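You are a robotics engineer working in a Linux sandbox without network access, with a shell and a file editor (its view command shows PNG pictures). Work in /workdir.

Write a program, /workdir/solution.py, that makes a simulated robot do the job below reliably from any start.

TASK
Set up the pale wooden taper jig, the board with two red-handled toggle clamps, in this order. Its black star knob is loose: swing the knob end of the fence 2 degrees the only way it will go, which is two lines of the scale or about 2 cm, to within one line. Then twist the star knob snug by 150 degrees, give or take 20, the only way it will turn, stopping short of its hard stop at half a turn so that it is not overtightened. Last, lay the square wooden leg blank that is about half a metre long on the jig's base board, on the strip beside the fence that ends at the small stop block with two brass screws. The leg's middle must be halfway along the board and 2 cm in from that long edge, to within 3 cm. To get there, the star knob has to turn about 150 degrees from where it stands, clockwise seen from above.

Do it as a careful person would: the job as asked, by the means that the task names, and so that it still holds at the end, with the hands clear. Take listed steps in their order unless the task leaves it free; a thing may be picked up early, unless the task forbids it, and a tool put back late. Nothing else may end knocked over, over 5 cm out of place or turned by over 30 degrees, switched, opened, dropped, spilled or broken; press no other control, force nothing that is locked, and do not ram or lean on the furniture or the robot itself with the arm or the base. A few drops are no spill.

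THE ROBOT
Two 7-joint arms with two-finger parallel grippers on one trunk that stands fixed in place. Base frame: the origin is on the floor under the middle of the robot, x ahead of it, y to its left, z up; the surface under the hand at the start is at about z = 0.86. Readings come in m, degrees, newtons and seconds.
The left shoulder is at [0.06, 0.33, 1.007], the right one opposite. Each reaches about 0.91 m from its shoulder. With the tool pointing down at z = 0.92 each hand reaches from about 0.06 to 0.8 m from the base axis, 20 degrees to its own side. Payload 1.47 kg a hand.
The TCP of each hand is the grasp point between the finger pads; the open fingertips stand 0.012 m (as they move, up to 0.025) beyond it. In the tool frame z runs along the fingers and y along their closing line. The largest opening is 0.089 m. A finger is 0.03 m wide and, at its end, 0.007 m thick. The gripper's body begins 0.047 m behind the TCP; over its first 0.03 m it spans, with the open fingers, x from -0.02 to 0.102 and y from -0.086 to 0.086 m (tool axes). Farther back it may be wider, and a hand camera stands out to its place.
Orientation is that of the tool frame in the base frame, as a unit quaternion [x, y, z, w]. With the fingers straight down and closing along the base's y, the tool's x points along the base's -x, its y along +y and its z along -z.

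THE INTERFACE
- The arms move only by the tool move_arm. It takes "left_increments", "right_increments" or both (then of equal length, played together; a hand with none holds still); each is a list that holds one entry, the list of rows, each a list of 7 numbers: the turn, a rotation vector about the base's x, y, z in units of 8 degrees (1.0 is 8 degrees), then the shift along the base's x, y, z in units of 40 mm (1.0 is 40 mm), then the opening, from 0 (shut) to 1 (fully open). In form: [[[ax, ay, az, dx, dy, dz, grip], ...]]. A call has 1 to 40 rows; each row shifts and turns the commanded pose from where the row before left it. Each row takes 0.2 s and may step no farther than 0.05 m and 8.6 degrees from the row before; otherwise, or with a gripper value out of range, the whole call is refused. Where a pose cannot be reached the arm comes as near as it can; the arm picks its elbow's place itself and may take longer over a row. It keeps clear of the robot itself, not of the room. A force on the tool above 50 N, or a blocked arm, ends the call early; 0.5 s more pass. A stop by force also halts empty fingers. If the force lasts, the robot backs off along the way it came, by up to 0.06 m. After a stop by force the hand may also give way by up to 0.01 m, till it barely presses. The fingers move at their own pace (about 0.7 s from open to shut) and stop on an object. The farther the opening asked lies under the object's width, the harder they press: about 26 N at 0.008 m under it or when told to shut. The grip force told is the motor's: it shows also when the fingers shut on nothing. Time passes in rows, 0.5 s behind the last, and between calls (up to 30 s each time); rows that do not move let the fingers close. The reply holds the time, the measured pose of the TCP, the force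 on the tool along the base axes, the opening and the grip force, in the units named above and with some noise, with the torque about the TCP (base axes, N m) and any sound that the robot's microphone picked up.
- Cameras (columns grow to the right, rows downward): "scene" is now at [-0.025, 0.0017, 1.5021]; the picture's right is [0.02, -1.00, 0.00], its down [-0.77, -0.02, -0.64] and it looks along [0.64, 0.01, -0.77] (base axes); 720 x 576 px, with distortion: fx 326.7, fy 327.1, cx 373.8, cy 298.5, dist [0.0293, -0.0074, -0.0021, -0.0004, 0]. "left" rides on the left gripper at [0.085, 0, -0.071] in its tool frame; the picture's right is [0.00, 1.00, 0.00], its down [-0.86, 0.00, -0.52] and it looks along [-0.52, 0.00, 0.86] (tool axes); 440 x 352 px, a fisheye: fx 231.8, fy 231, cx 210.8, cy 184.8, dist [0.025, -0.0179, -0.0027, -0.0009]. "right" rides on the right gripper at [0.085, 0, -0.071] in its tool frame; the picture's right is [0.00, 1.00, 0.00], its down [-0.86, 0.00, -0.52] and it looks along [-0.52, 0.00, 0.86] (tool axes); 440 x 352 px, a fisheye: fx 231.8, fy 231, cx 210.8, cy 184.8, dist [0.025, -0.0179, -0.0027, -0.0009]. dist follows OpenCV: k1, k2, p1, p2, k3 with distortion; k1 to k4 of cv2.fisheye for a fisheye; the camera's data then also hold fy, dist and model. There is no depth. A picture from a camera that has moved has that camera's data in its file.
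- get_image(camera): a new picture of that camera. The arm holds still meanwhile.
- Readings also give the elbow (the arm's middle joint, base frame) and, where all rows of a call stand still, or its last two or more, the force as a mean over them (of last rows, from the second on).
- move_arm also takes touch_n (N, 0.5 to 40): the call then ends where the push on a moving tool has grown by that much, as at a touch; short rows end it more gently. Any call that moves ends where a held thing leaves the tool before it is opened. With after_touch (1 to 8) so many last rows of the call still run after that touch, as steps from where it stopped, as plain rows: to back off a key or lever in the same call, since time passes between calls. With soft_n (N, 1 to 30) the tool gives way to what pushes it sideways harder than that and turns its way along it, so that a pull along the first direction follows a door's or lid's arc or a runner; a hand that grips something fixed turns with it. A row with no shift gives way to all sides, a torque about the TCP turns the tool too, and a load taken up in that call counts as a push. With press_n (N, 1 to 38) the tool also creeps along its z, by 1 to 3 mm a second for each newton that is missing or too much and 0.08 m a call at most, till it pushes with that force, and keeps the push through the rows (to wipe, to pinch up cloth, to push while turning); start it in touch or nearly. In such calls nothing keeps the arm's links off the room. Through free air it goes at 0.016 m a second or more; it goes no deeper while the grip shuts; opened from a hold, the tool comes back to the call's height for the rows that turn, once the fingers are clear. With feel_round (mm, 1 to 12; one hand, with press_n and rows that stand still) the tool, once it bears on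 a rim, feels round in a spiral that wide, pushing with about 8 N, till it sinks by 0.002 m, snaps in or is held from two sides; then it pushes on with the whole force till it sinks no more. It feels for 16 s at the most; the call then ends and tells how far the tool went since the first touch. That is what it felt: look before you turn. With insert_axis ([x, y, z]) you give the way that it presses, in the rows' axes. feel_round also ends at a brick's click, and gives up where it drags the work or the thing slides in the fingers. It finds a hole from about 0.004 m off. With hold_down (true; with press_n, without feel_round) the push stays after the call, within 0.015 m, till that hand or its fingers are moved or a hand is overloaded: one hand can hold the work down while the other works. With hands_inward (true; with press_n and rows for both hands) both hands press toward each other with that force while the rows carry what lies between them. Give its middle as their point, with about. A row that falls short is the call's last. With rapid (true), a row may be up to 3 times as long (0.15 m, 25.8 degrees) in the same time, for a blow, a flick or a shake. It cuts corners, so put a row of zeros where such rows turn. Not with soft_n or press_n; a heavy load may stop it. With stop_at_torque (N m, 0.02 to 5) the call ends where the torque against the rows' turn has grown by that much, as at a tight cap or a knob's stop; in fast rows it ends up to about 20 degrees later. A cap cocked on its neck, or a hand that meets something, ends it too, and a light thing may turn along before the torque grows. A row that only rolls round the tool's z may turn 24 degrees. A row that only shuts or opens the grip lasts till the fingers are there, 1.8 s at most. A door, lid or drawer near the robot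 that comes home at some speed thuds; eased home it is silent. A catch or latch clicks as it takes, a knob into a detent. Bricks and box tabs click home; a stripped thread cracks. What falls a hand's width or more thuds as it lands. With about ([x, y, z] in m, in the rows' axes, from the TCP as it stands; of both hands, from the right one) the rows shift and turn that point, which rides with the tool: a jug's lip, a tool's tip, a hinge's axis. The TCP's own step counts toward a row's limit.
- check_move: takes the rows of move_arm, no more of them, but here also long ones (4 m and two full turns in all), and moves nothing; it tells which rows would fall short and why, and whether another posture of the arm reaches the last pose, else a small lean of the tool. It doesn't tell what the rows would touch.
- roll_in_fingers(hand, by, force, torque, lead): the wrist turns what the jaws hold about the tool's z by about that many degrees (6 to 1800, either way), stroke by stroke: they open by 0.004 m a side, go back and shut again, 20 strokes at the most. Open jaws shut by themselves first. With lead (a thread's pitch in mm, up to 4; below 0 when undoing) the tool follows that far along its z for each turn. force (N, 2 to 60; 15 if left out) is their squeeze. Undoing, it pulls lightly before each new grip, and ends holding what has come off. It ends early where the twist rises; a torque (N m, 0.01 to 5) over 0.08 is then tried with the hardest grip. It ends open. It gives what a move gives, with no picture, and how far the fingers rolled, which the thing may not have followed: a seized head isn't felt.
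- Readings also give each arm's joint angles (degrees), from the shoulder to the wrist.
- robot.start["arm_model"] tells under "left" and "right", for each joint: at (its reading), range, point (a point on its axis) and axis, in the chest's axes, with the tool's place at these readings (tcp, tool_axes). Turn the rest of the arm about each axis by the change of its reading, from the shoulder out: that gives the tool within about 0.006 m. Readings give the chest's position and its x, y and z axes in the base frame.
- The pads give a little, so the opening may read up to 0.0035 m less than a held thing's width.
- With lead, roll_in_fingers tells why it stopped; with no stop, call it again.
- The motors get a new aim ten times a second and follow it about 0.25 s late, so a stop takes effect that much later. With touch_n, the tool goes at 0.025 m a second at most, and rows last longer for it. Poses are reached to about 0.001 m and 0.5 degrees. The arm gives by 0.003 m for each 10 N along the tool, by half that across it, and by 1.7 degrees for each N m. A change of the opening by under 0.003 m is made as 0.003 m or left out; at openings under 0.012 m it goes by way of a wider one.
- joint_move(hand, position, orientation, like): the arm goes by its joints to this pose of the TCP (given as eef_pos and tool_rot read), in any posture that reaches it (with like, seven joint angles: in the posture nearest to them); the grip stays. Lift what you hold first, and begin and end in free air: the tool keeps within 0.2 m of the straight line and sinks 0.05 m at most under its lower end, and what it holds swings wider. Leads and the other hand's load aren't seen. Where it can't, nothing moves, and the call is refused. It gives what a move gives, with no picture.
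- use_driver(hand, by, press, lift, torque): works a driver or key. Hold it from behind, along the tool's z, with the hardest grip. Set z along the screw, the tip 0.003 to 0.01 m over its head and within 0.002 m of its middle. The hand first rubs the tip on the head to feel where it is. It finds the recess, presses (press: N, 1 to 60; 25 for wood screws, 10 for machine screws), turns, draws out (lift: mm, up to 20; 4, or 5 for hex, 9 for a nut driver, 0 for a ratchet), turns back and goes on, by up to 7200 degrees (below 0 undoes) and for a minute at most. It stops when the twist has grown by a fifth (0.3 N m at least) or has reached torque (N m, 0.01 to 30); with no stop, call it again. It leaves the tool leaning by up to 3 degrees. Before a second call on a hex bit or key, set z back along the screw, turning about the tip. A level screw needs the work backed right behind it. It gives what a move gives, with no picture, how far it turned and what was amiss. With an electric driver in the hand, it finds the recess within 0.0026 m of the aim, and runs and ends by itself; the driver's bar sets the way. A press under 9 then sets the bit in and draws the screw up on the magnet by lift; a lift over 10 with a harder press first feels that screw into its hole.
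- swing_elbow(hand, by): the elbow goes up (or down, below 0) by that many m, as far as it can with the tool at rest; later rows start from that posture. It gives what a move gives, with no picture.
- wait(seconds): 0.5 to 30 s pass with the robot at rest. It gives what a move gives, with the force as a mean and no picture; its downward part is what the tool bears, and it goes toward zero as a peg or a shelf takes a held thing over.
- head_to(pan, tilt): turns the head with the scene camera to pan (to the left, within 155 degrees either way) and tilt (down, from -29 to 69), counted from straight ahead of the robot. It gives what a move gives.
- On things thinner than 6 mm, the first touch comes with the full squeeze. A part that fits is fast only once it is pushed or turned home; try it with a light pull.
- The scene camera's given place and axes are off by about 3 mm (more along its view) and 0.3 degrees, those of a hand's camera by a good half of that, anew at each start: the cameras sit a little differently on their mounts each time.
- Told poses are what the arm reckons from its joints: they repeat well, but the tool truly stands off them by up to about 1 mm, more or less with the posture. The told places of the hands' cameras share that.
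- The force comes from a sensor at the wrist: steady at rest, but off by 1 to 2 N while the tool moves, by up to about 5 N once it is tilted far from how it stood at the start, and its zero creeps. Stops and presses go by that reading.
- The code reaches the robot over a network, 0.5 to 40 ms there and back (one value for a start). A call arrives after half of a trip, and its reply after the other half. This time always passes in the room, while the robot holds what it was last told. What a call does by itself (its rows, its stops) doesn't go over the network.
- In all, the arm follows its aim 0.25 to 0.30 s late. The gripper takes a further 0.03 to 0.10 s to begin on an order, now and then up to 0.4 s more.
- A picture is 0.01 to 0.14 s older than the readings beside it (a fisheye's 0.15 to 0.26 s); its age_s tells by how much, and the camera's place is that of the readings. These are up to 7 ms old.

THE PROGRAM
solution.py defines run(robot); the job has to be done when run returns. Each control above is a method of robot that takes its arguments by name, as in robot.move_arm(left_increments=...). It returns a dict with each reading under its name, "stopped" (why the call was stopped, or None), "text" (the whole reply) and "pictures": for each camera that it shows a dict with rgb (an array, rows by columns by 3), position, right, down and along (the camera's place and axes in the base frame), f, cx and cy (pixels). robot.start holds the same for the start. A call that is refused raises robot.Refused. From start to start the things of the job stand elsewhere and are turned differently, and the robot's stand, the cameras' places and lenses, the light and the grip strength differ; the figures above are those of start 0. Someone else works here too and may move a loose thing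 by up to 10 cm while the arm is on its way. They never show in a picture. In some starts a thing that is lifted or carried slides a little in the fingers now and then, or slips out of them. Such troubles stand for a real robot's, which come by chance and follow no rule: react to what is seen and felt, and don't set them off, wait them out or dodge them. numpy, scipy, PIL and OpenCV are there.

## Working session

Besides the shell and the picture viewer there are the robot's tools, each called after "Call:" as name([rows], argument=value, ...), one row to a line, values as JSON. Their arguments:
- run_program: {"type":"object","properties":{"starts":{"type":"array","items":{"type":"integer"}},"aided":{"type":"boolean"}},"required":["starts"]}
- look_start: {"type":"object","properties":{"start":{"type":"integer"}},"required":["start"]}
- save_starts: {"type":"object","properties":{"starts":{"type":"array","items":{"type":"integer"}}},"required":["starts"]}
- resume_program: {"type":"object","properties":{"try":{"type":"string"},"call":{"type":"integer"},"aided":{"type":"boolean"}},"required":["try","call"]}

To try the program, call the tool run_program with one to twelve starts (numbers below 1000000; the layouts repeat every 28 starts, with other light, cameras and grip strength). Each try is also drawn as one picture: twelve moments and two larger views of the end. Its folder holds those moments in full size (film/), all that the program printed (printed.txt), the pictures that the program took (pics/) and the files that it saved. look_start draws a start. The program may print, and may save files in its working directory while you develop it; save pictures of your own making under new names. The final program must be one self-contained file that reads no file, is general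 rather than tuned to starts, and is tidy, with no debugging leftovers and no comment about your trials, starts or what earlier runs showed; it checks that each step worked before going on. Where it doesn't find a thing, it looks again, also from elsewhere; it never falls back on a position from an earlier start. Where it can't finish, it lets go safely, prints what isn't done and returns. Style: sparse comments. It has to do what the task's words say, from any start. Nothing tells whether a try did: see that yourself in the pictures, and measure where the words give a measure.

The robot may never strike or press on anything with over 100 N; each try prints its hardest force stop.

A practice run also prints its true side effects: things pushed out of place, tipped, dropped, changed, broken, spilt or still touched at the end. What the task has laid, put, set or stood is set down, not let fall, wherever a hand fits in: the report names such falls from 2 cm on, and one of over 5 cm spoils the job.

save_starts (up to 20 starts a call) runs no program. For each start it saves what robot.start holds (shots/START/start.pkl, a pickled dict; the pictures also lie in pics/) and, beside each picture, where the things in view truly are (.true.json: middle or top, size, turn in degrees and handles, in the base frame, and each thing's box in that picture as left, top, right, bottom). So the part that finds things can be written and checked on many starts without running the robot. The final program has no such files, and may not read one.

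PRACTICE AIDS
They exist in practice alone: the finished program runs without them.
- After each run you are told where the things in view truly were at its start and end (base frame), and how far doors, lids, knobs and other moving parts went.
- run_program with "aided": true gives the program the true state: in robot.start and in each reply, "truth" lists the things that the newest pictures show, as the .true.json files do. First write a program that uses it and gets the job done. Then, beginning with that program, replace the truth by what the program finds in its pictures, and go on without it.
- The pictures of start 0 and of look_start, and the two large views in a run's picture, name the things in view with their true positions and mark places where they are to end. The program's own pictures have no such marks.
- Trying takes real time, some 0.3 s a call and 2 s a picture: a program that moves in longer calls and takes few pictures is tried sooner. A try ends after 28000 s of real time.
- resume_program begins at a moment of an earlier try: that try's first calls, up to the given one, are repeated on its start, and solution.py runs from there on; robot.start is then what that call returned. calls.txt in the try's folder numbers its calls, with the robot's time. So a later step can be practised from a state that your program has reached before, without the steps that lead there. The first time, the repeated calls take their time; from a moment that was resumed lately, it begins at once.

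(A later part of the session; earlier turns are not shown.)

View /workdir/pics/m.png

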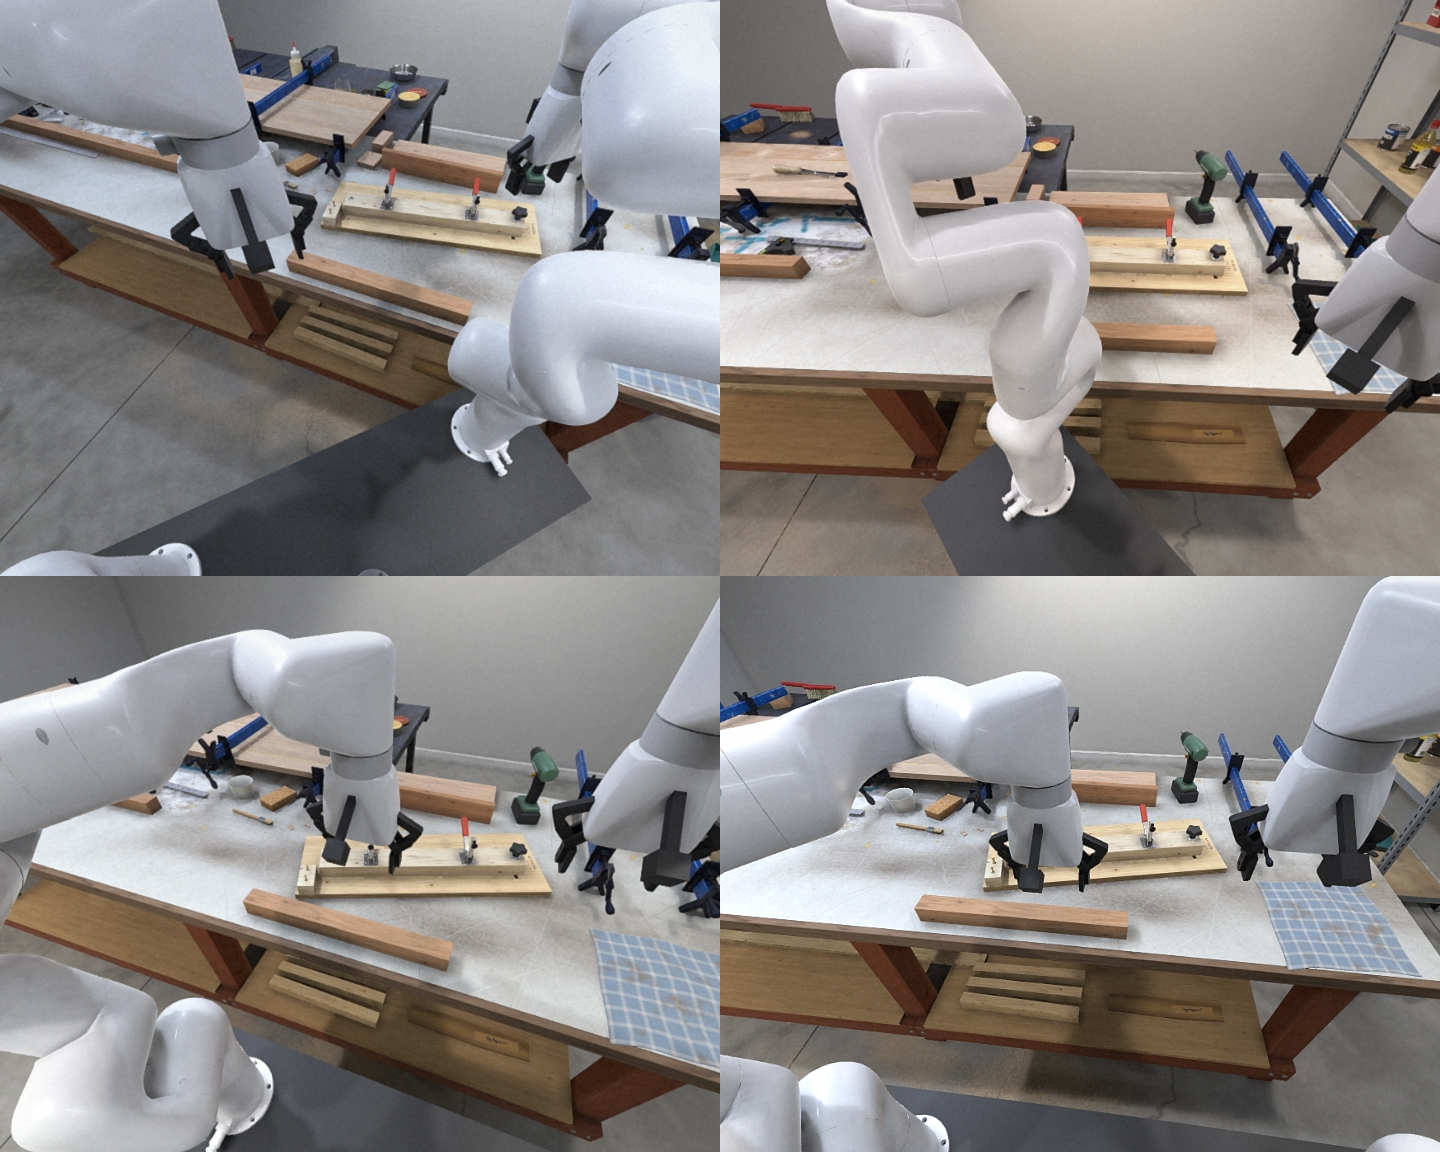

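View /workdir/pics/z.png

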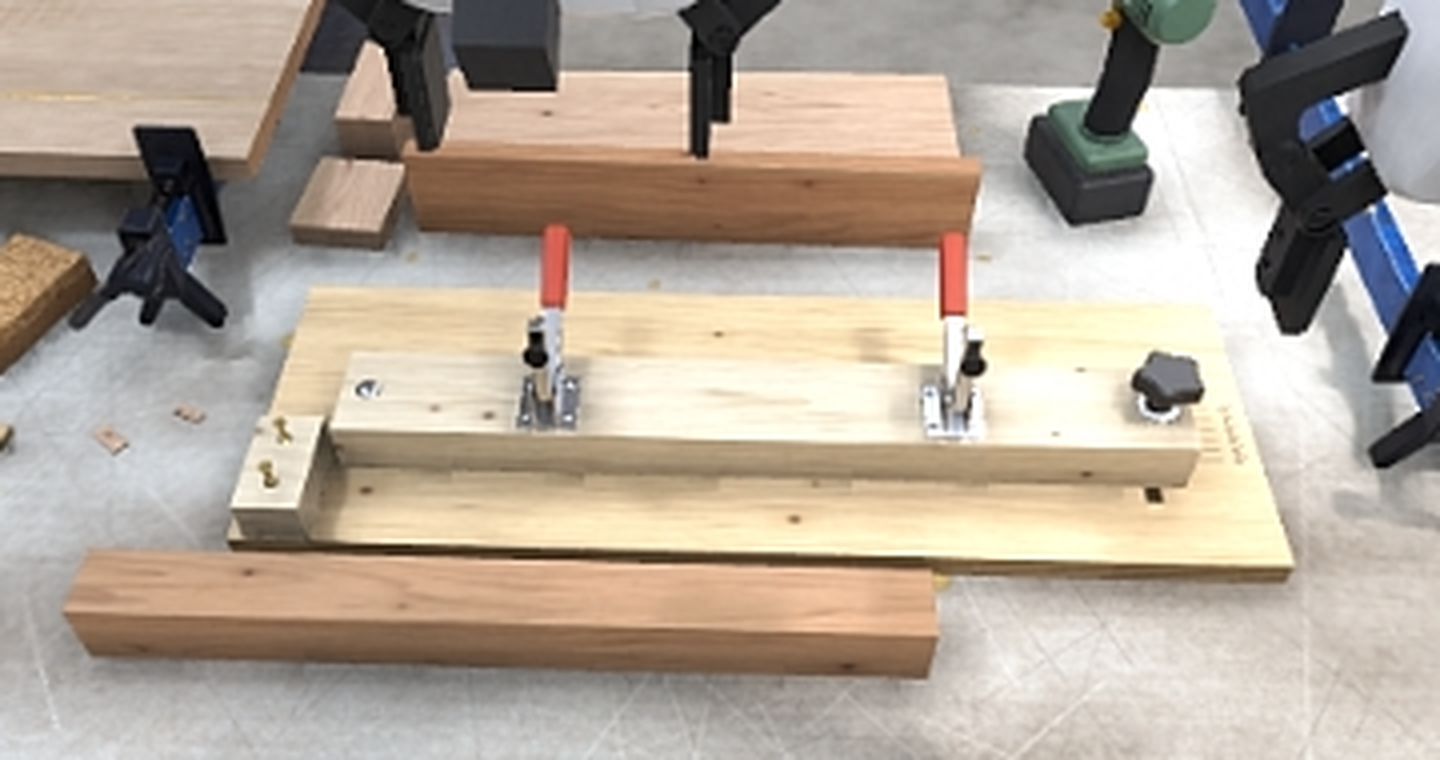

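```bash
mkdir -p /workdir/dev; cd /workdir; cat > solution.py <<'E'
import numpy as np, pickle
from scipy.spatial.transform import Rotation as Rot

def tool(yaw, tilt=0.0):
    return Rot.from_euler('z', yaw, degrees=True) * Rot.from_euler('y', -tilt, degrees=True) * Rot.from_euler('x', 180, degrees=True)

class R:
    def __init__(s, robot):
        s.r = robot; s.last = robot.start; s.grip = {'left': 1.0, 'right': 1.0}; s.n = 0; s.log = []
    def pose(s, h):
        return np.array(s.last[h + '_eef_pos']), Rot.from_quat(s.last[h + '_tool_rot'])
    def go(s, h, p, q, grip=None, step=0.04, ang=8, **kw):
        p0, q0 = s.pose(h)
        d = np.array(p) - p0; w = (q * q0.inv()).as_rotvec(degrees=True)
        n = int(max(1, np.ceil(np.linalg.norm(d) / step), np.ceil(np.linalg.norm(w) / ang)))
        if grip is not None: s.grip[h] = grip
        rows = [[*(w / n / 8), *(d / n / 0.04), s.grip[h]]] * n
        s.last = s.r.move_arm(**{h + '_increments': [rows]}, **kw)
        print(s.last['text'], list(s.last.get('pictures', {})))
        return s.last
    def pic(s, c):
        r = s.r.get_image(camera=c)
        s.log.append((c, r))
        return r

def run(robot):
    r = R(robot)
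    print(robot.start['truth'])
    r.go('left', [0.30, 0.55, 1.2], tool(200))
    r.go('right', [0.30, -0.55, 1.2], tool(160))
    x = r.pic('scene'); print({k: v for k, v in x.items() if k != 'pictures'})
    r.go('right', [0.54, -0.27, 1.10], tool(170)); r.pic('right')
    r.go('right', [0.56, -0.27, 1.02], tool(170)); r.pic('right')
    r.go('right', [0.56, -0.268, 1.02], tool(90)); r.pic('right')
    r.go('right', [0.56, -0.268, 1.02], tool(0)); r.pic('right')
    r.go('right', [0.56, -0.268, 0.99], tool(-90)); r.pic('right')
    r.go('right', [0.50, -0.268, 1.1], tool(-90, -20)); r.pic('right')
    r.go('right', [0.30, -0.5, 1.2], tool(0))
    r.go('left', [0.54, 0.24, 1.1], tool(180)); r.pic('left')
    r.go('left', [0.52, 0.24, 1.02], tool(180)); r.pic('left')
    r.go('left', [0.50, 0.0, 1.08], tool(180)); r.pic('left')
    r.go('left', [0.486, 0.0, 1.08], tool(270)); r.pic('left')
    r.go('left', [0.486, 0.22, 1.03], tool(270)); r.pic('left')
    r.go('left', [0.56, 0.22, 1.05], tool(360)); r.pic('left')
    print(robot.check_move(right_increments=[[[0,0,0,0.5/0.04,0.3/0.04,-0.26/0.04,1]]]))
    pickle.dump(r.log, open('log.pkl', 'wb'))
E
```

```text
(no output)
```

Call:
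run_program(starts=[0], aided=true)

```text
start 0: the program ran to its end; ended at 36 s after 29 calls; force stops 0; side effects: none; picture: runs/003_start0/film.png
truly, at the start (base frame, m): jig fence middle [0.56, -0.023, 0.897], turned to 0.0 degrees (shut 0.0, open 5.0); star knob middle [0.56, -0.268, 0.934], turned to -0.0 degrees (shut 180.0, open 0.0); footboard leg middle [0.413, 0.122, 0.882], turned -90.0 degrees; taper jig middle [0.583, -0.02, 0.884], turned -90.0 degrees; left toggle arm middle [0.538, 0.11, 0.965], turned to 87.2 degrees (shut -1.0, open 92.0); right toggle arm middle [0.538, -0.14, 0.965], turned to 87.2 degrees (shut -1.0, open 92.0); left toggle clamp middle [0.611, 0.11, 0.953], turned to 62.0 degrees (shut -3.0, open 62.0); right toggle clamp middle [0.611, -0.14, 0.953], turned to 62.0 degrees (shut -3.0, open 62.0); inner rail clamp crank middle [0.523, -0.452, 0.937], turned to -900.0 degrees (shut 1800.0, open -2925.0)
truly, at the end (base frame, m): jig fence middle [0.56, -0.023, 0.897], turned to 0.0 degrees (shut 0.0, open 5.0); star knob middle [0.56, -0.268, 0.934], turned to -0.0 degrees (shut 180.0, open 0.0); footboard leg middle [0.413, 0.122, 0.882], turned -90.0 degrees; taper jig middle [0.583, -0.02, 0.884], turned -90.0 degrees; left toggle arm middle [0.538, 0.11, 0.965], turned to 87.2 degrees (shut -1.0, open 92.0); left toggle clamp middle [0.611, 0.11, 0.953], turned to 62.0 degrees (shut -3.0, open 62.0); far heel screw middle [0.522, 0.27, 0.903], slid to 0.0 (shut -0.025, open 0.014); near heel screw middle [0.486, 0.27, 0.903], slid to 0.0 (shut -0.025, open 0.014); right bar clamp crank middle [0.642, 0.387, 0.944], turned to -0.6 degrees (shut 1800.0, open -2925.0); wood chip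 middle [0.585, 0.36, 0.861], turned 67.0 degrees; wood chip middle [0.56, 0.405, 0.861], turned 50.0 degrees; right bar clamp jaw middle [0.743, 0.39, 0.923], slid to -0.0001 (shut 0.016, open -0.026); rail offcut middle [0.805, 0.293, 0.87], turned -5.0 degrees; narrow rail piece middle [0.79, 0.03, 0.895], turned -91.0 degrees; cotton rag middle [0.321, -0.571, 0.861], its own corners [[0.178, -0.445, 0.861], [0.193, -0.704, 0.862], [0.456, -0.693, 0.861], [0.441, -0.434, 0.862]], 100% lying open; inner rail clamp crank middle [0.523, -0.452, 0.937], turned to -900.0 degrees (shut 1800.0, open -2925.0)
truly, parts that move: jig fence turns from 0 (shut) to 5 (open) degrees: 0 at the start, 0 to 0 on the way, 0 at the end; star knob turns from 180 (shut) to 0 (open) degrees: -0 at the start, -0 to -0 on the way, -0 at the end; left toggle arm turns from -1 (shut) to 92 (open) degrees: 87.2 at the start, 87.2 to 87.2 on the way, 87.2 at the end; right toggle arm turns from -1 (shut) to 92 (open) degrees: 87.2 at the start, 87.2 to 87.2 on the way, 87.2 at the end; left toggle clamp turns from -3 (shut) to 62 (open) degrees: 62 at the start, 62 to 62 on the way, 62 at the end; right toggle clamp turns from -3 (shut) to 62 (open) degrees: 62 at the start, 62 to 62 on the way, 62 at the end; inner rail clamp crank turns from 1800 (shut) to -2925 (open) degrees: -900 at the start, -900 to -900 on the way, -900 at the end; outer rail clamp crank turns from 1800 (shut) to -2925 (open) degrees: -900 at the start, -900 to -900 on the way, -900 at the end
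: -0.0, 'shut_open': [180.0, 0.0]}, {'name': 'footboard leg', 'centre': [0.413, 0.122, 0.882], 'size': [0.483, 0.045, 0.045], 'yaw': -90.0, 'tilt': 0, 'foot_top_z': [0.86, 0.905]}, {'name': 'taper jig', 'centre': [0.583, -0.02, 0.884], 'size': [0.64, 0.234, 0.048], 'yaw': -90.0, 'tilt': 0, 'foot_top_z': [0.86, 0.908]}, {'name': 'left toggle arm', 'centre': [0.538, 0.11, 0.965], 'moves': 'turns', 'axis': [0.0, 1.0, 0.0], 'pivot': [0.541, 0.11, 0.937], 'now': 87.2, 'shut_open': [-1.0, 92.0]}, {'name': 'left toggle clamp', 'centre': [0.611, 0.11, 0.953], 'handles': [[0.628, 0.11, 0.962]], 'moves': 'turns', 'axis': [0.0, 1.0, 0.0], 'pivot': [0.561, 0.11, 0.926], 'now': 62.0, 'shut_open': [-3.0, 62.0]}, {'name': 'far heel screw', 'centre': [0.522, 0.27, 0.903], 'moves': 'slides', 'axis': [0.0, 0.0, -1.0], 'now': 0.0, 'shut_open': [-0.025, 0.014]}, {'name': 'near heel screw', 'centre': [0.486, 0.27, 0.903], 'moves': 'slides', 'axis': [0.0, 0.0, -1.0], 'now': 0.0, 'shut_open': [-0.025, 0.014]}, {'name': 'right bar clamp crank', 'centre': [0.642, 0.387, 0.944], 'handles': [[0.598, 0.357, 0.969]], 'moves': 'turns', 'axis': [1.0, 0.0, 0.0], 'pivot': [0.628, 0.39, 0.941], 'now': -0.6, 'shut_open': [1800.0, -2925.0]}, {'name': 'wood chip', 'centre': [0.585, 0.36, 0.861], 'size': [0.021, 0.009, 0.003], 'yaw': 67.0, 'tilt': 0, 'foot_top_z': [0.86, 0.863]}, {'name': 'wood chip', 'centre': [0.56, 0.405, 0.861], 'size': [0.026, 0.011, 0.003], 'yaw': 50.0, 'tilt': 0, 'foot_top_z': [0.86, 0.863]}, {'name': 'right bar clamp jaw', 'centre': [0.743, 0.39, 0.923], 'moves': 'slides', 'axis': [1.0, 0.0, 0.0], 'now': -0.0001, 'shut_open': [0.016, -0.026]}, {'name': 'rail offcut', 'centre': [0.805, 0.293, 0.87], 'size': [0.085, 0.07, 0.02], 'yaw': -5.0, 'tilt': 0, 'foot_top_z': [0.86, 0.879]}, {'name':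 'narrow rail piece', 'centre': [0.79, 0.03, 0.895], 'size': [0.42, 0.07, 0.02], 'yaw': -91.0, 'tilt': 90, 'foot_top_z': [0.86, 0.93]}, {'name': 'cotton rag', 'centre': [0.321, -0.571, 0.861], 'corners': [[0.456, -0.693, 0.861], [0.441, -0.434, 0.862], [0.178, -0.445, 0.861], [0.193, -0.704, 0.862]], 'top_z': 0.863, 'own_corners': [[0.178, -0.445, 0.861], [0.193, -0.704, 0.862], [0.456, -0.693, 0.861], [0.441, -0.434, 0.862]], 'lies_open': 1.0}, {'name': 'inner rail clamp crank', 'centre': [0.523, -0.452, 0.937], 'handles': [[0.48, -0.465, 0.901]], 'moves': 'turns', 'axis': [1.0, 0.0, 0.0], 'pivot': [0.51, -0.45, 0.941], 'now': -900.0, 'shut_open': [1800.0, -2925.0]}], 'pictures': {}}
```

```bash
cd /workdir; ls runs/003_start0 runs/003_start0/pics; head -c 600 runs/003_start0/calls.txt; grep -v "^\[{\|^{" runs/003_start0/printed.txt | head -40 | cut -c1-300; grep "eef_pos\|joint angles" runs/003_start0/printed.txt | grep -v "^{"| tail -30; tail -1 runs/003_start0/printed.txt | cut -c1-900
```

```text
runs/003_start0:
calls.txt
film
film.png
log.pkl
pics
printed.txt
solution.py

runs/003_start0/pics:
000_left.json
000_left.png
000_right.json
000_right.png
000_scene.json
000_scene.png
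004_scene.json
004_scene.png
006_right.json
006_right.png
008_right.json
008_right.png
011_right.json
011_right.png
013_right.json
013_right.png
016_right.json
016_right.png
018_right.json
018_right.png
022_left.json
022_left.png
024_left.json
024_left.png
026_left.json
026_left.png
029_left.json
029_left.png
031_left.json
031_left.png
033_left.json
033_left.png
1 3.2 s move_arm
2 5.6 s move_arm
3 5.6 s get_image
4 8.2 s move_arm
5 8.2 s get_image
6 9.3 s move_arm
7 9.4 s get_image
8 11.9 s move_arm
9 11.9 s get_image
10 14.9 s move_arm
11 14.9 s get_image
12 17.9 s move_arm
13 17.9 s get_image
14 19.4 s move_arm
15 19.4 s get_image
16 22.6 s move_arm
17 25.4 s move_arm
18 25.4 s get_image
19 26.6 s move_arm
20 26.6 s get_image
21 28.6 s move_arm
22 28.6 s get_image
23 31.6 s move_arm
24 31.6 s get_image
25 33.4 s move_arm
26 33.4 s get_image
27 36.4 s move_arm
28 36.4 s get_image
29 36.4 s check_move
clock: 3.2
left_eef_pos: [0.3, 0.5502, 1.2006]
left_tool_rot: [-0.172, 0.985, 0.001, -0.002]
left_wrist_force: [0.1, 0.0, 0.2]
left_wrist_torque: [-0.02, 0.01, 0.01]
left_width: 0.0888
left_gripper_force: 0.2
left_joint angles: [44.2, -46.6, -42.1, 97.4, -33.0, 116.8, -164.0]
left_elbow: [-0.049, 0.485, 1.2369]
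right_eef_pos: [0.3168, -0.2308, 1.2173]
right_tool_rot: [0.0, 1.0, 0.0, 0.0]
right_wrist_force: [0.1, 0.0, 0.1]
right_wrist_torque: [0.0, 0.02, 0.0]
right_width: 0.0888
right_gripper_force: 0.0
right_joint angles: [69.1, -36.6, -25.0, 102.0, -15.7, 111.2, -137.3]
right_elbow: [0.032, -0.4651, 1.271]
left joints allow a turn about the tool's z of: [50.0, -360.0]
chest position: [0.0001, 0.0, 1.007]
chest axes: [[1.0, 0.0, -0.0001], [0.0, 1.0, 0.0001], [0.0001, -0.0001, 1.0]]
head pan, tilt: [1.3, 50.0] []
clock: 5.6
left_eef_pos: [0.2998, 0.5504, 1.2005]
left_tool_rot: [-0.172, 0.985, 0.001, -0.002]
left_wrist_force: [-0.1, 0.3, 0.0]
left_wrist_torque: [-0.04, -0.02, 0.01]
left_width: 0.0888
left_gripper_force: 0.0
left_joint angles: [44.0, -46.6, -41.9, 97.5, -33.0, 116.7, -164.0]
left_elbow: [-0.049, 0.4841, 1.237]
right_eef_pos: [0.2994, -0.5505, 1.1996]
right_tool_rot: [0.171, 0.985, 0.001, 0.001]
right_wrist_force: [0.4, -0.2, 0.4]
right_wrist_torque: [0.02, 0.06, 0.0]
right_width: 0.0888
right_gripper_force: 0.1
right_joint angles: [56.6, -55.5, -40.7, 96.4, -40.2, 123.7, -155.0]
right_elbow: [-0.0321, -0.531, 1.2058]
right joints allow a turn about the tool's z of: [360.0, -50.0]
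chest position: [-0.0, 0.0002, 1.007]
right_eef_pos: [0.5003, -0.2669, 1.1004]
right_joint angles: [131.8, 10.3, -138.7, 104.9, 26.6, 85.8, 79.6]
left_eef_pos: [0.2997, 0.5504, 1.2005]
left_joint angles: [44.0, -46.6, -41.9, 97.5, -33.0, 116.7, -164.0]
right_eef_pos: [0.299, -0.5, 1.1996]
right_joint angles: [112.3, 31.9, -160.9, 104.8, 10.2, 105.3, -48.2]
left_eef_pos: [0.5397, 0.2394, 1.1002]
left_joint angles: [70.3, 4.7, -62.6, 92.4, 4.3, 85.4, -172.4]
right_eef_pos: [0.2992, -0.5004, 1.1994]
right_joint angles: [112.3, 31.8, -160.8, 104.8, 10.1, 105.3, -48.1]
left_eef_pos: [0.5195, 0.2403, 1.0202]
left_joint angles: [71.6, -4.1, -59.0, 110.5, -3.6, 71.5, -166.0]
right_eef_pos: [0.2991, -0.5, 1.1995]
right_joint angles: [112.2, 31.8, -160.8, 104.7, 10.1, 105.4, -48.1]
left_eef_pos: [0.5, 0.0002, 1.0795]
left_joint angles: [78.1, 21.9, -53.5, 79.2, 17.1, 87.4, -154.1]
right_eef_pos: [0.2991, -0.4999, 1.1995]
right_joint angles: [112.2, 31.8, -160.8, 104.8, 10.1, 105.3, -48.1]
left_eef_pos: [0.4861, 0.0008, 1.0797]
left_joint angles: [91.2, 25.1, -70.2, 82.7, 23.6, 88.0, -68.2]
right_eef_pos: [0.2992, -0.5, 1.1995]
right_joint angles: [112.2, 31.8, -160.7, 104.8, 10.1, 105.3, -48.1]
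left_eef_pos: [0.4858, 0.2197, 1.0304]
left_joint angles: [124.0, 18.2, -117.7, 114.1, 16.8, 75.3, -89.3]
right_eef_pos: [0.2992, -0.5, 1.1994]
right_joint angles: [112.2, 31.8, -160.7, 104.8, 10.1, 105.4, -48.1]
left_eef_pos: [0.5599, 0.2199, 1.0492]
left_joint angles: [80.1, 26.1, -83.9, 94.6, 26.4, 83.2, -6.4]
right_eef_pos: [0.2992, -0.5, 1.1995]
right_joint angles: [112.2, 31.8, -160.7, 104.8, 10.1, 105.3, -48.2]
{'stopped': None, 'text': 'right hand would fall short: row 1 (row 1: joint 1 at its end (1 is at the shoulder); short by 0.073 m and 0.0 degrees; no clear posture reaches the last pose from here; it does with the tool turned by [21.0, -21.0, 0.0] degrees about the base axes)', 'right hand would fall short': 'row 1 (row 1: joint 1 at its end (1 is at the shoulder); short by 0.073 m and 0.0 degrees; no clear posture reaches the last pose from here; it does with the tool turned by [21.0, -21.0, 0.0] degrees about the base axes)', 'truth': [{'name': 'jig fence', 'centre': [0.56, -0.023, 0.897], 'handles': [[0.56, -0.22, 0.902]], 'moves': 'turns', 'axis': [0.0, 0.0, -1.0], 'pivot': [0.56, 0.225, 0.914], 'now': 0.0, 'shut_open': [0.0, 5.0]}, {'name': 'star knob', 'centre': [0.56, -0.268, 0.934], 'handles': [[0.56, -0.268, 0.938]], 'moves': 'turns', 'axis': [0.0, 0.0, -1.0], 'pivot': [0.56, -0
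```

```bash
cd /workdir; cat > dev/mont.py <<'E'
import sys
from PIL import Image
out=sys.argv[1]; cols=int(sys.argv[2]); sc=float(sys.argv[3]); fs=sys.argv[4:]
ims=[Image.open(f).convert('RGB') for f in fs]
ims=[i.resize((int(i.width*sc),int(i.height*sc)),Image.LANCZOS) for i in ims]
w=max(i.width for i in ims);h=max(i.height for i in ims)
W=Image.new('RGB',(w*cols,h*((len(ims)+cols-1)//cols)))
for k,i in enumerate(ims): W.paste(i,(w*(k%cols),h*(k//cols)))
W.save(out)
E
python3 dev/mont.py pics/a.png 3 1.4 runs/003_start0/pics/0{06,08,11,13,16,18}_right.png; python3 dev/mont.py pics/b.png 3 1.4 runs/003_start0/pics/0{22,24,26,29,31,33}_left.png
```

```text
(no output)
```

View /workdir/pics/a.png

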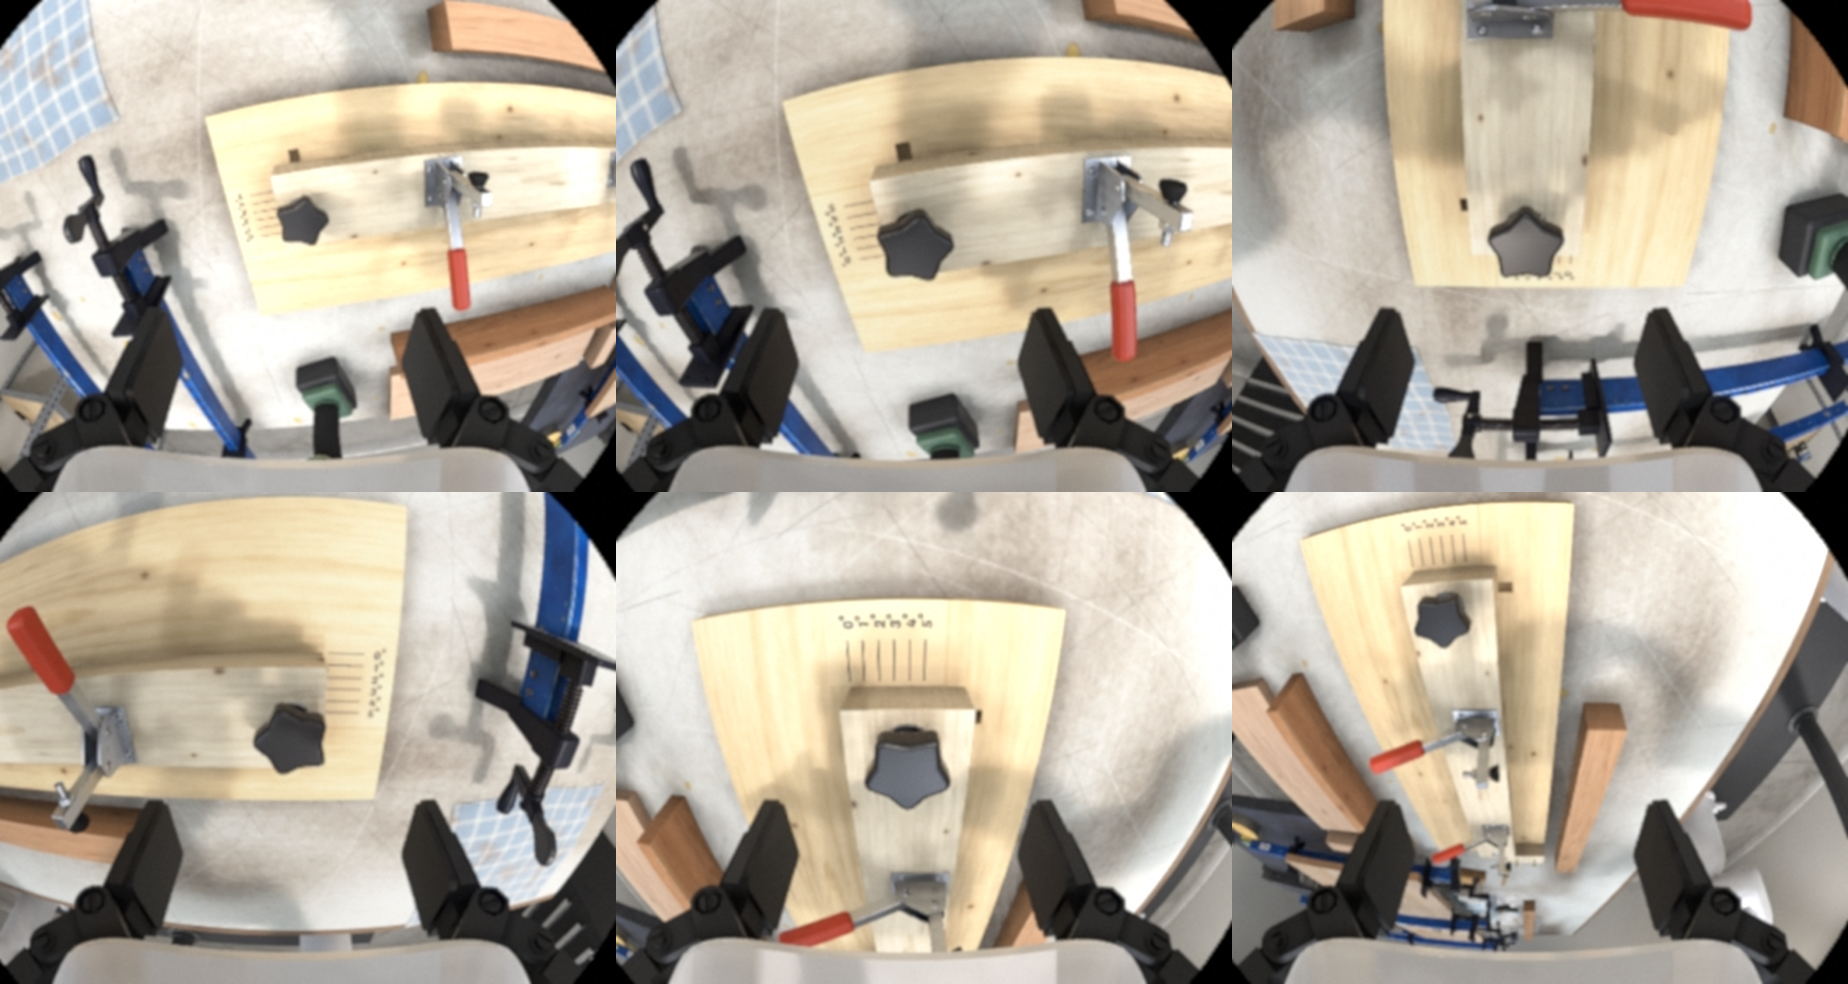

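View /workdir/pics/b.png

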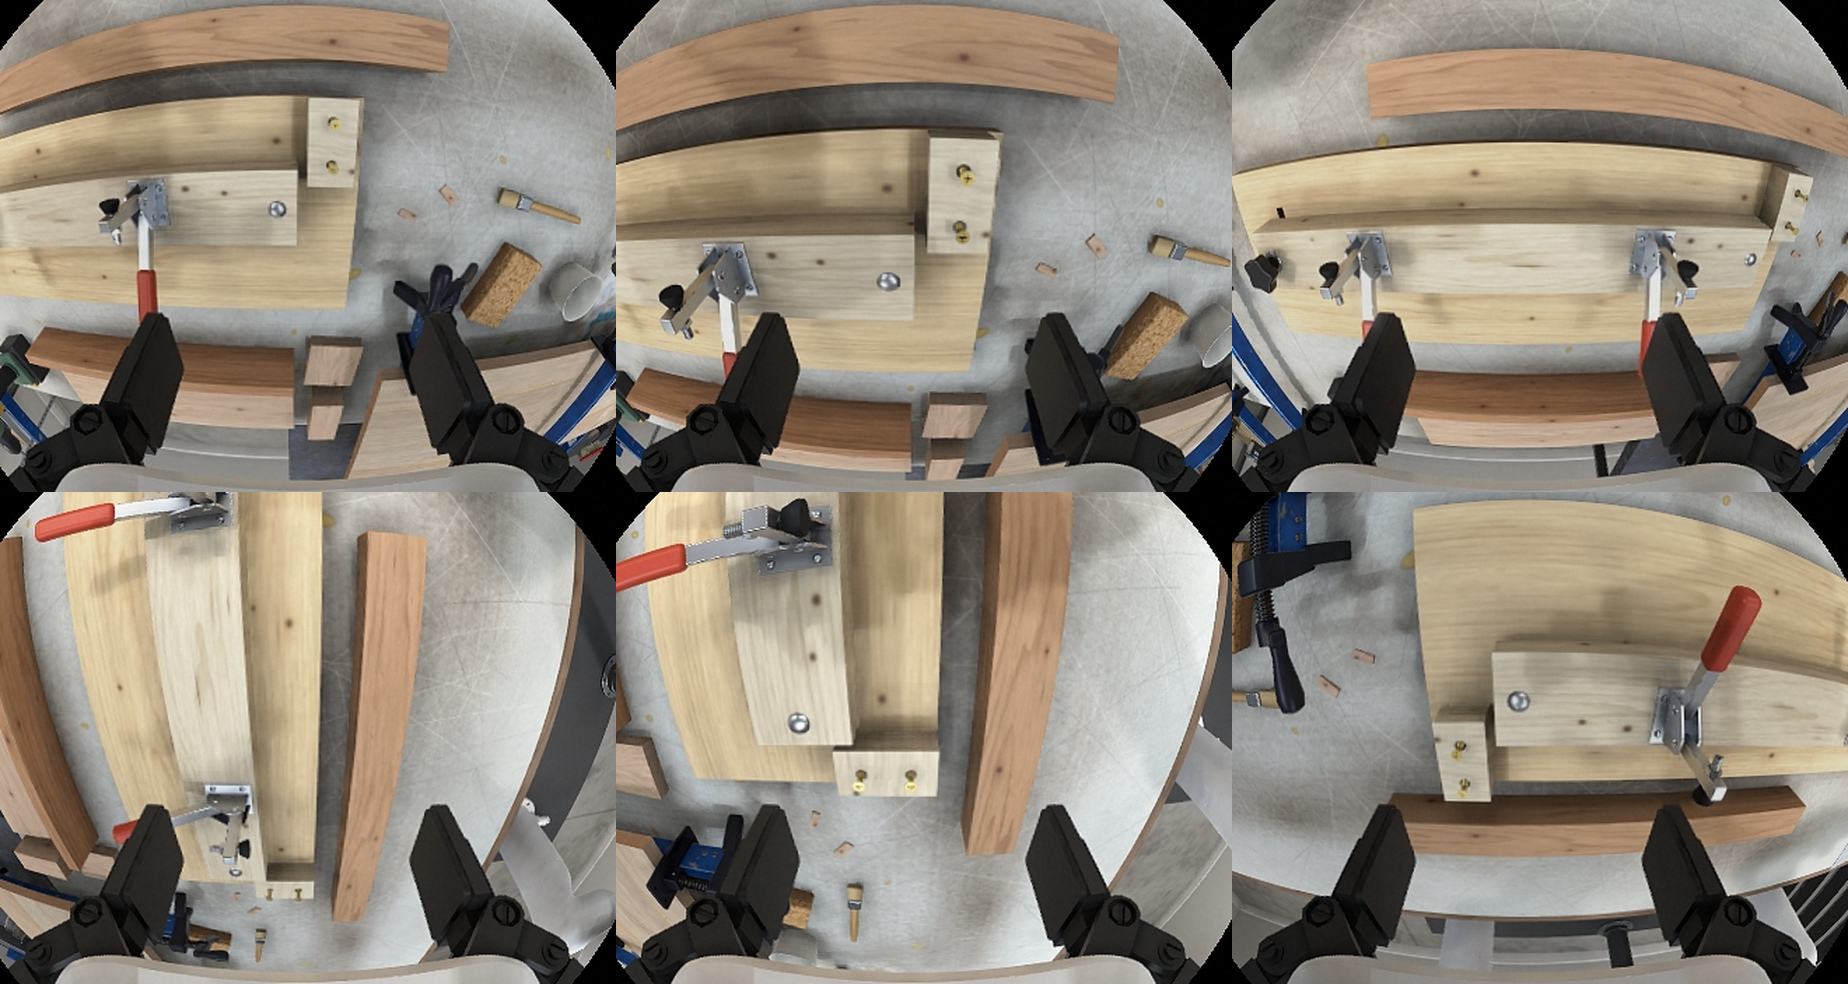

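```bash
cd /workdir; cat > dev/cam.py <<'E'
import numpy as np, cv2, json
from PIL import Image
def load(path):
    d=json.load(open(path+'.json')); d={k:(np.array(v) if isinstance(v,list) else v) for k,v in d.items()}
    d['rgb']=np.array(Image.open(path+'.png').convert('RGB')); return d
def project(c,P):
    D=np.asarray(P,float)-c['position']
    x,y,z=D@c['right'],D@c['down'],D@c['along']; k=c['dist']
    if c['model']=='fisheye':
        r=np.hypot(x,y)+1e-12; t=np.arctan2(r,z); t2=t*t
        s=t*(1+t2*(k[0]+t2*(k[1]+t2*(k[2]+t2*k[3]))))/r
        u,v=x*s,y*s; ok=t<1.1
    else:
        ok=z>0.05; z=np.maximum(z,0.05); a,b=x/z,y/z; r2=a*a+b*b; g=1+r2*(k[0]+r2*(k[1]+r2*k[4]))
        u=a*g+2*k[2]*a*b+k[3]*(r2+2*a*a); v=b*g+k[2]*(r2+2*b*b)+2*k[3]*a*b; ok&=r2<3
    return np.stack([np.where(ok,c['cx']+c['f']*u,-99),np.where(ok,c['cy']+c['fy']*v,-99)],-1)
def top(c,x0,x1,y0,y1,z,res,grid=0.01):
    xs=np.arange(x1,x0,-res); ys=np.arange(y1,y0,-res)
    X,Y=np.meshgrid(xs,ys,indexing='ij'); uv=project(c,np.stack([X,Y,np.full_like(X,z)],-1)).astype(np.float32)
    im=cv2.remap(c['rgb'],uv[...,0],uv[...,1],cv2.INTER_CUBIC)
    if grid:
        for x in np.arange(np.ceil(x0/grid)*grid,x1,grid):
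            r=int(round((x1-x)/res))
            for y in np.arange(np.ceil(y0/grid)*grid,y1,grid):
                cv2.circle(im,(int(round((y1-y)/res)),r),1,(0,0,255),-1)
            if round(x/grid)%2==0: cv2.putText(im,'%.2f'%x,(0,r+4),0,0.4,(255,0,0),1)
        for y in np.arange(np.ceil(y0/grid)*grid,y1,grid):
            if round(y/grid)%2==0: cv2.putText(im,'%.2f'%y,(int(round((y1-y)/res))-16,12),0,0.4,(255,0,0),1)
    return im
E
cd dev; python3 -c "
from cam import *
p='../runs/003_start0/pics/'
a=top(load(p+'016_right'),0.45,0.72,-0.36,-0.2,0.878,0.0004)
b=top(load(p+'016_right'),0.45,0.72,-0.36,-0.2,0.908,0.0004)
c=top(load(p+'024_left'),0.45,0.72,0.16,0.32,0.878,0.0004)
d=top(load(p+'024_left'),0.45,0.72,0.16,0.32,0.908,0.0004)
Image.fromarray(np.hstack([c,d,a,b])).save('../pics/a.png')
"
```

```text
(no output)
```

View /workdir/pics/a.png

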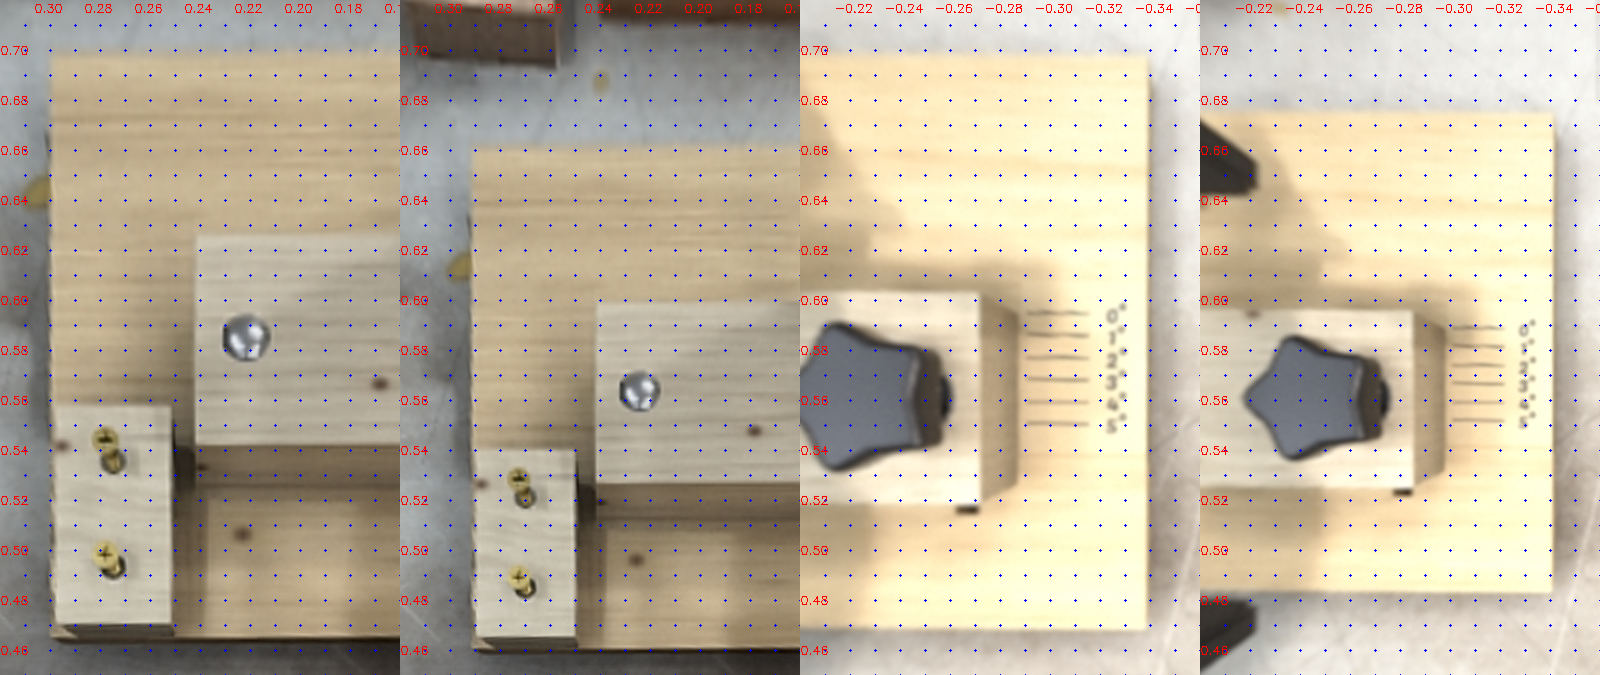

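```bash
cd /workdir/dev; python3 -c "
from cam import *
p='../runs/003_start0/pics/'
rows=[]
for z in (0.934,0.946):
    rows.append(np.hstack([top(load(p+n),0.525,0.6,-0.305,-0.23,z,0.00022) for n in ('008_right','011_right','013_right','016_right','026_left')]))
Image.fromarray(np.vstack(rows)).save('../pics/a.png')
for n in ('008_right','011_right','013_right','016_right','026_left'): print(load(p+n)['position'])
"
```

```text
[ 0.4746 -0.2536  1.0907]
[ 0.558  -0.1821  1.0907]
[ 0.6448 -0.2664  1.0904]
[ 0.5587 -0.3528  1.0606]
[ 4.1420e-01 -1.0000e-04  1.1492e+00]
```

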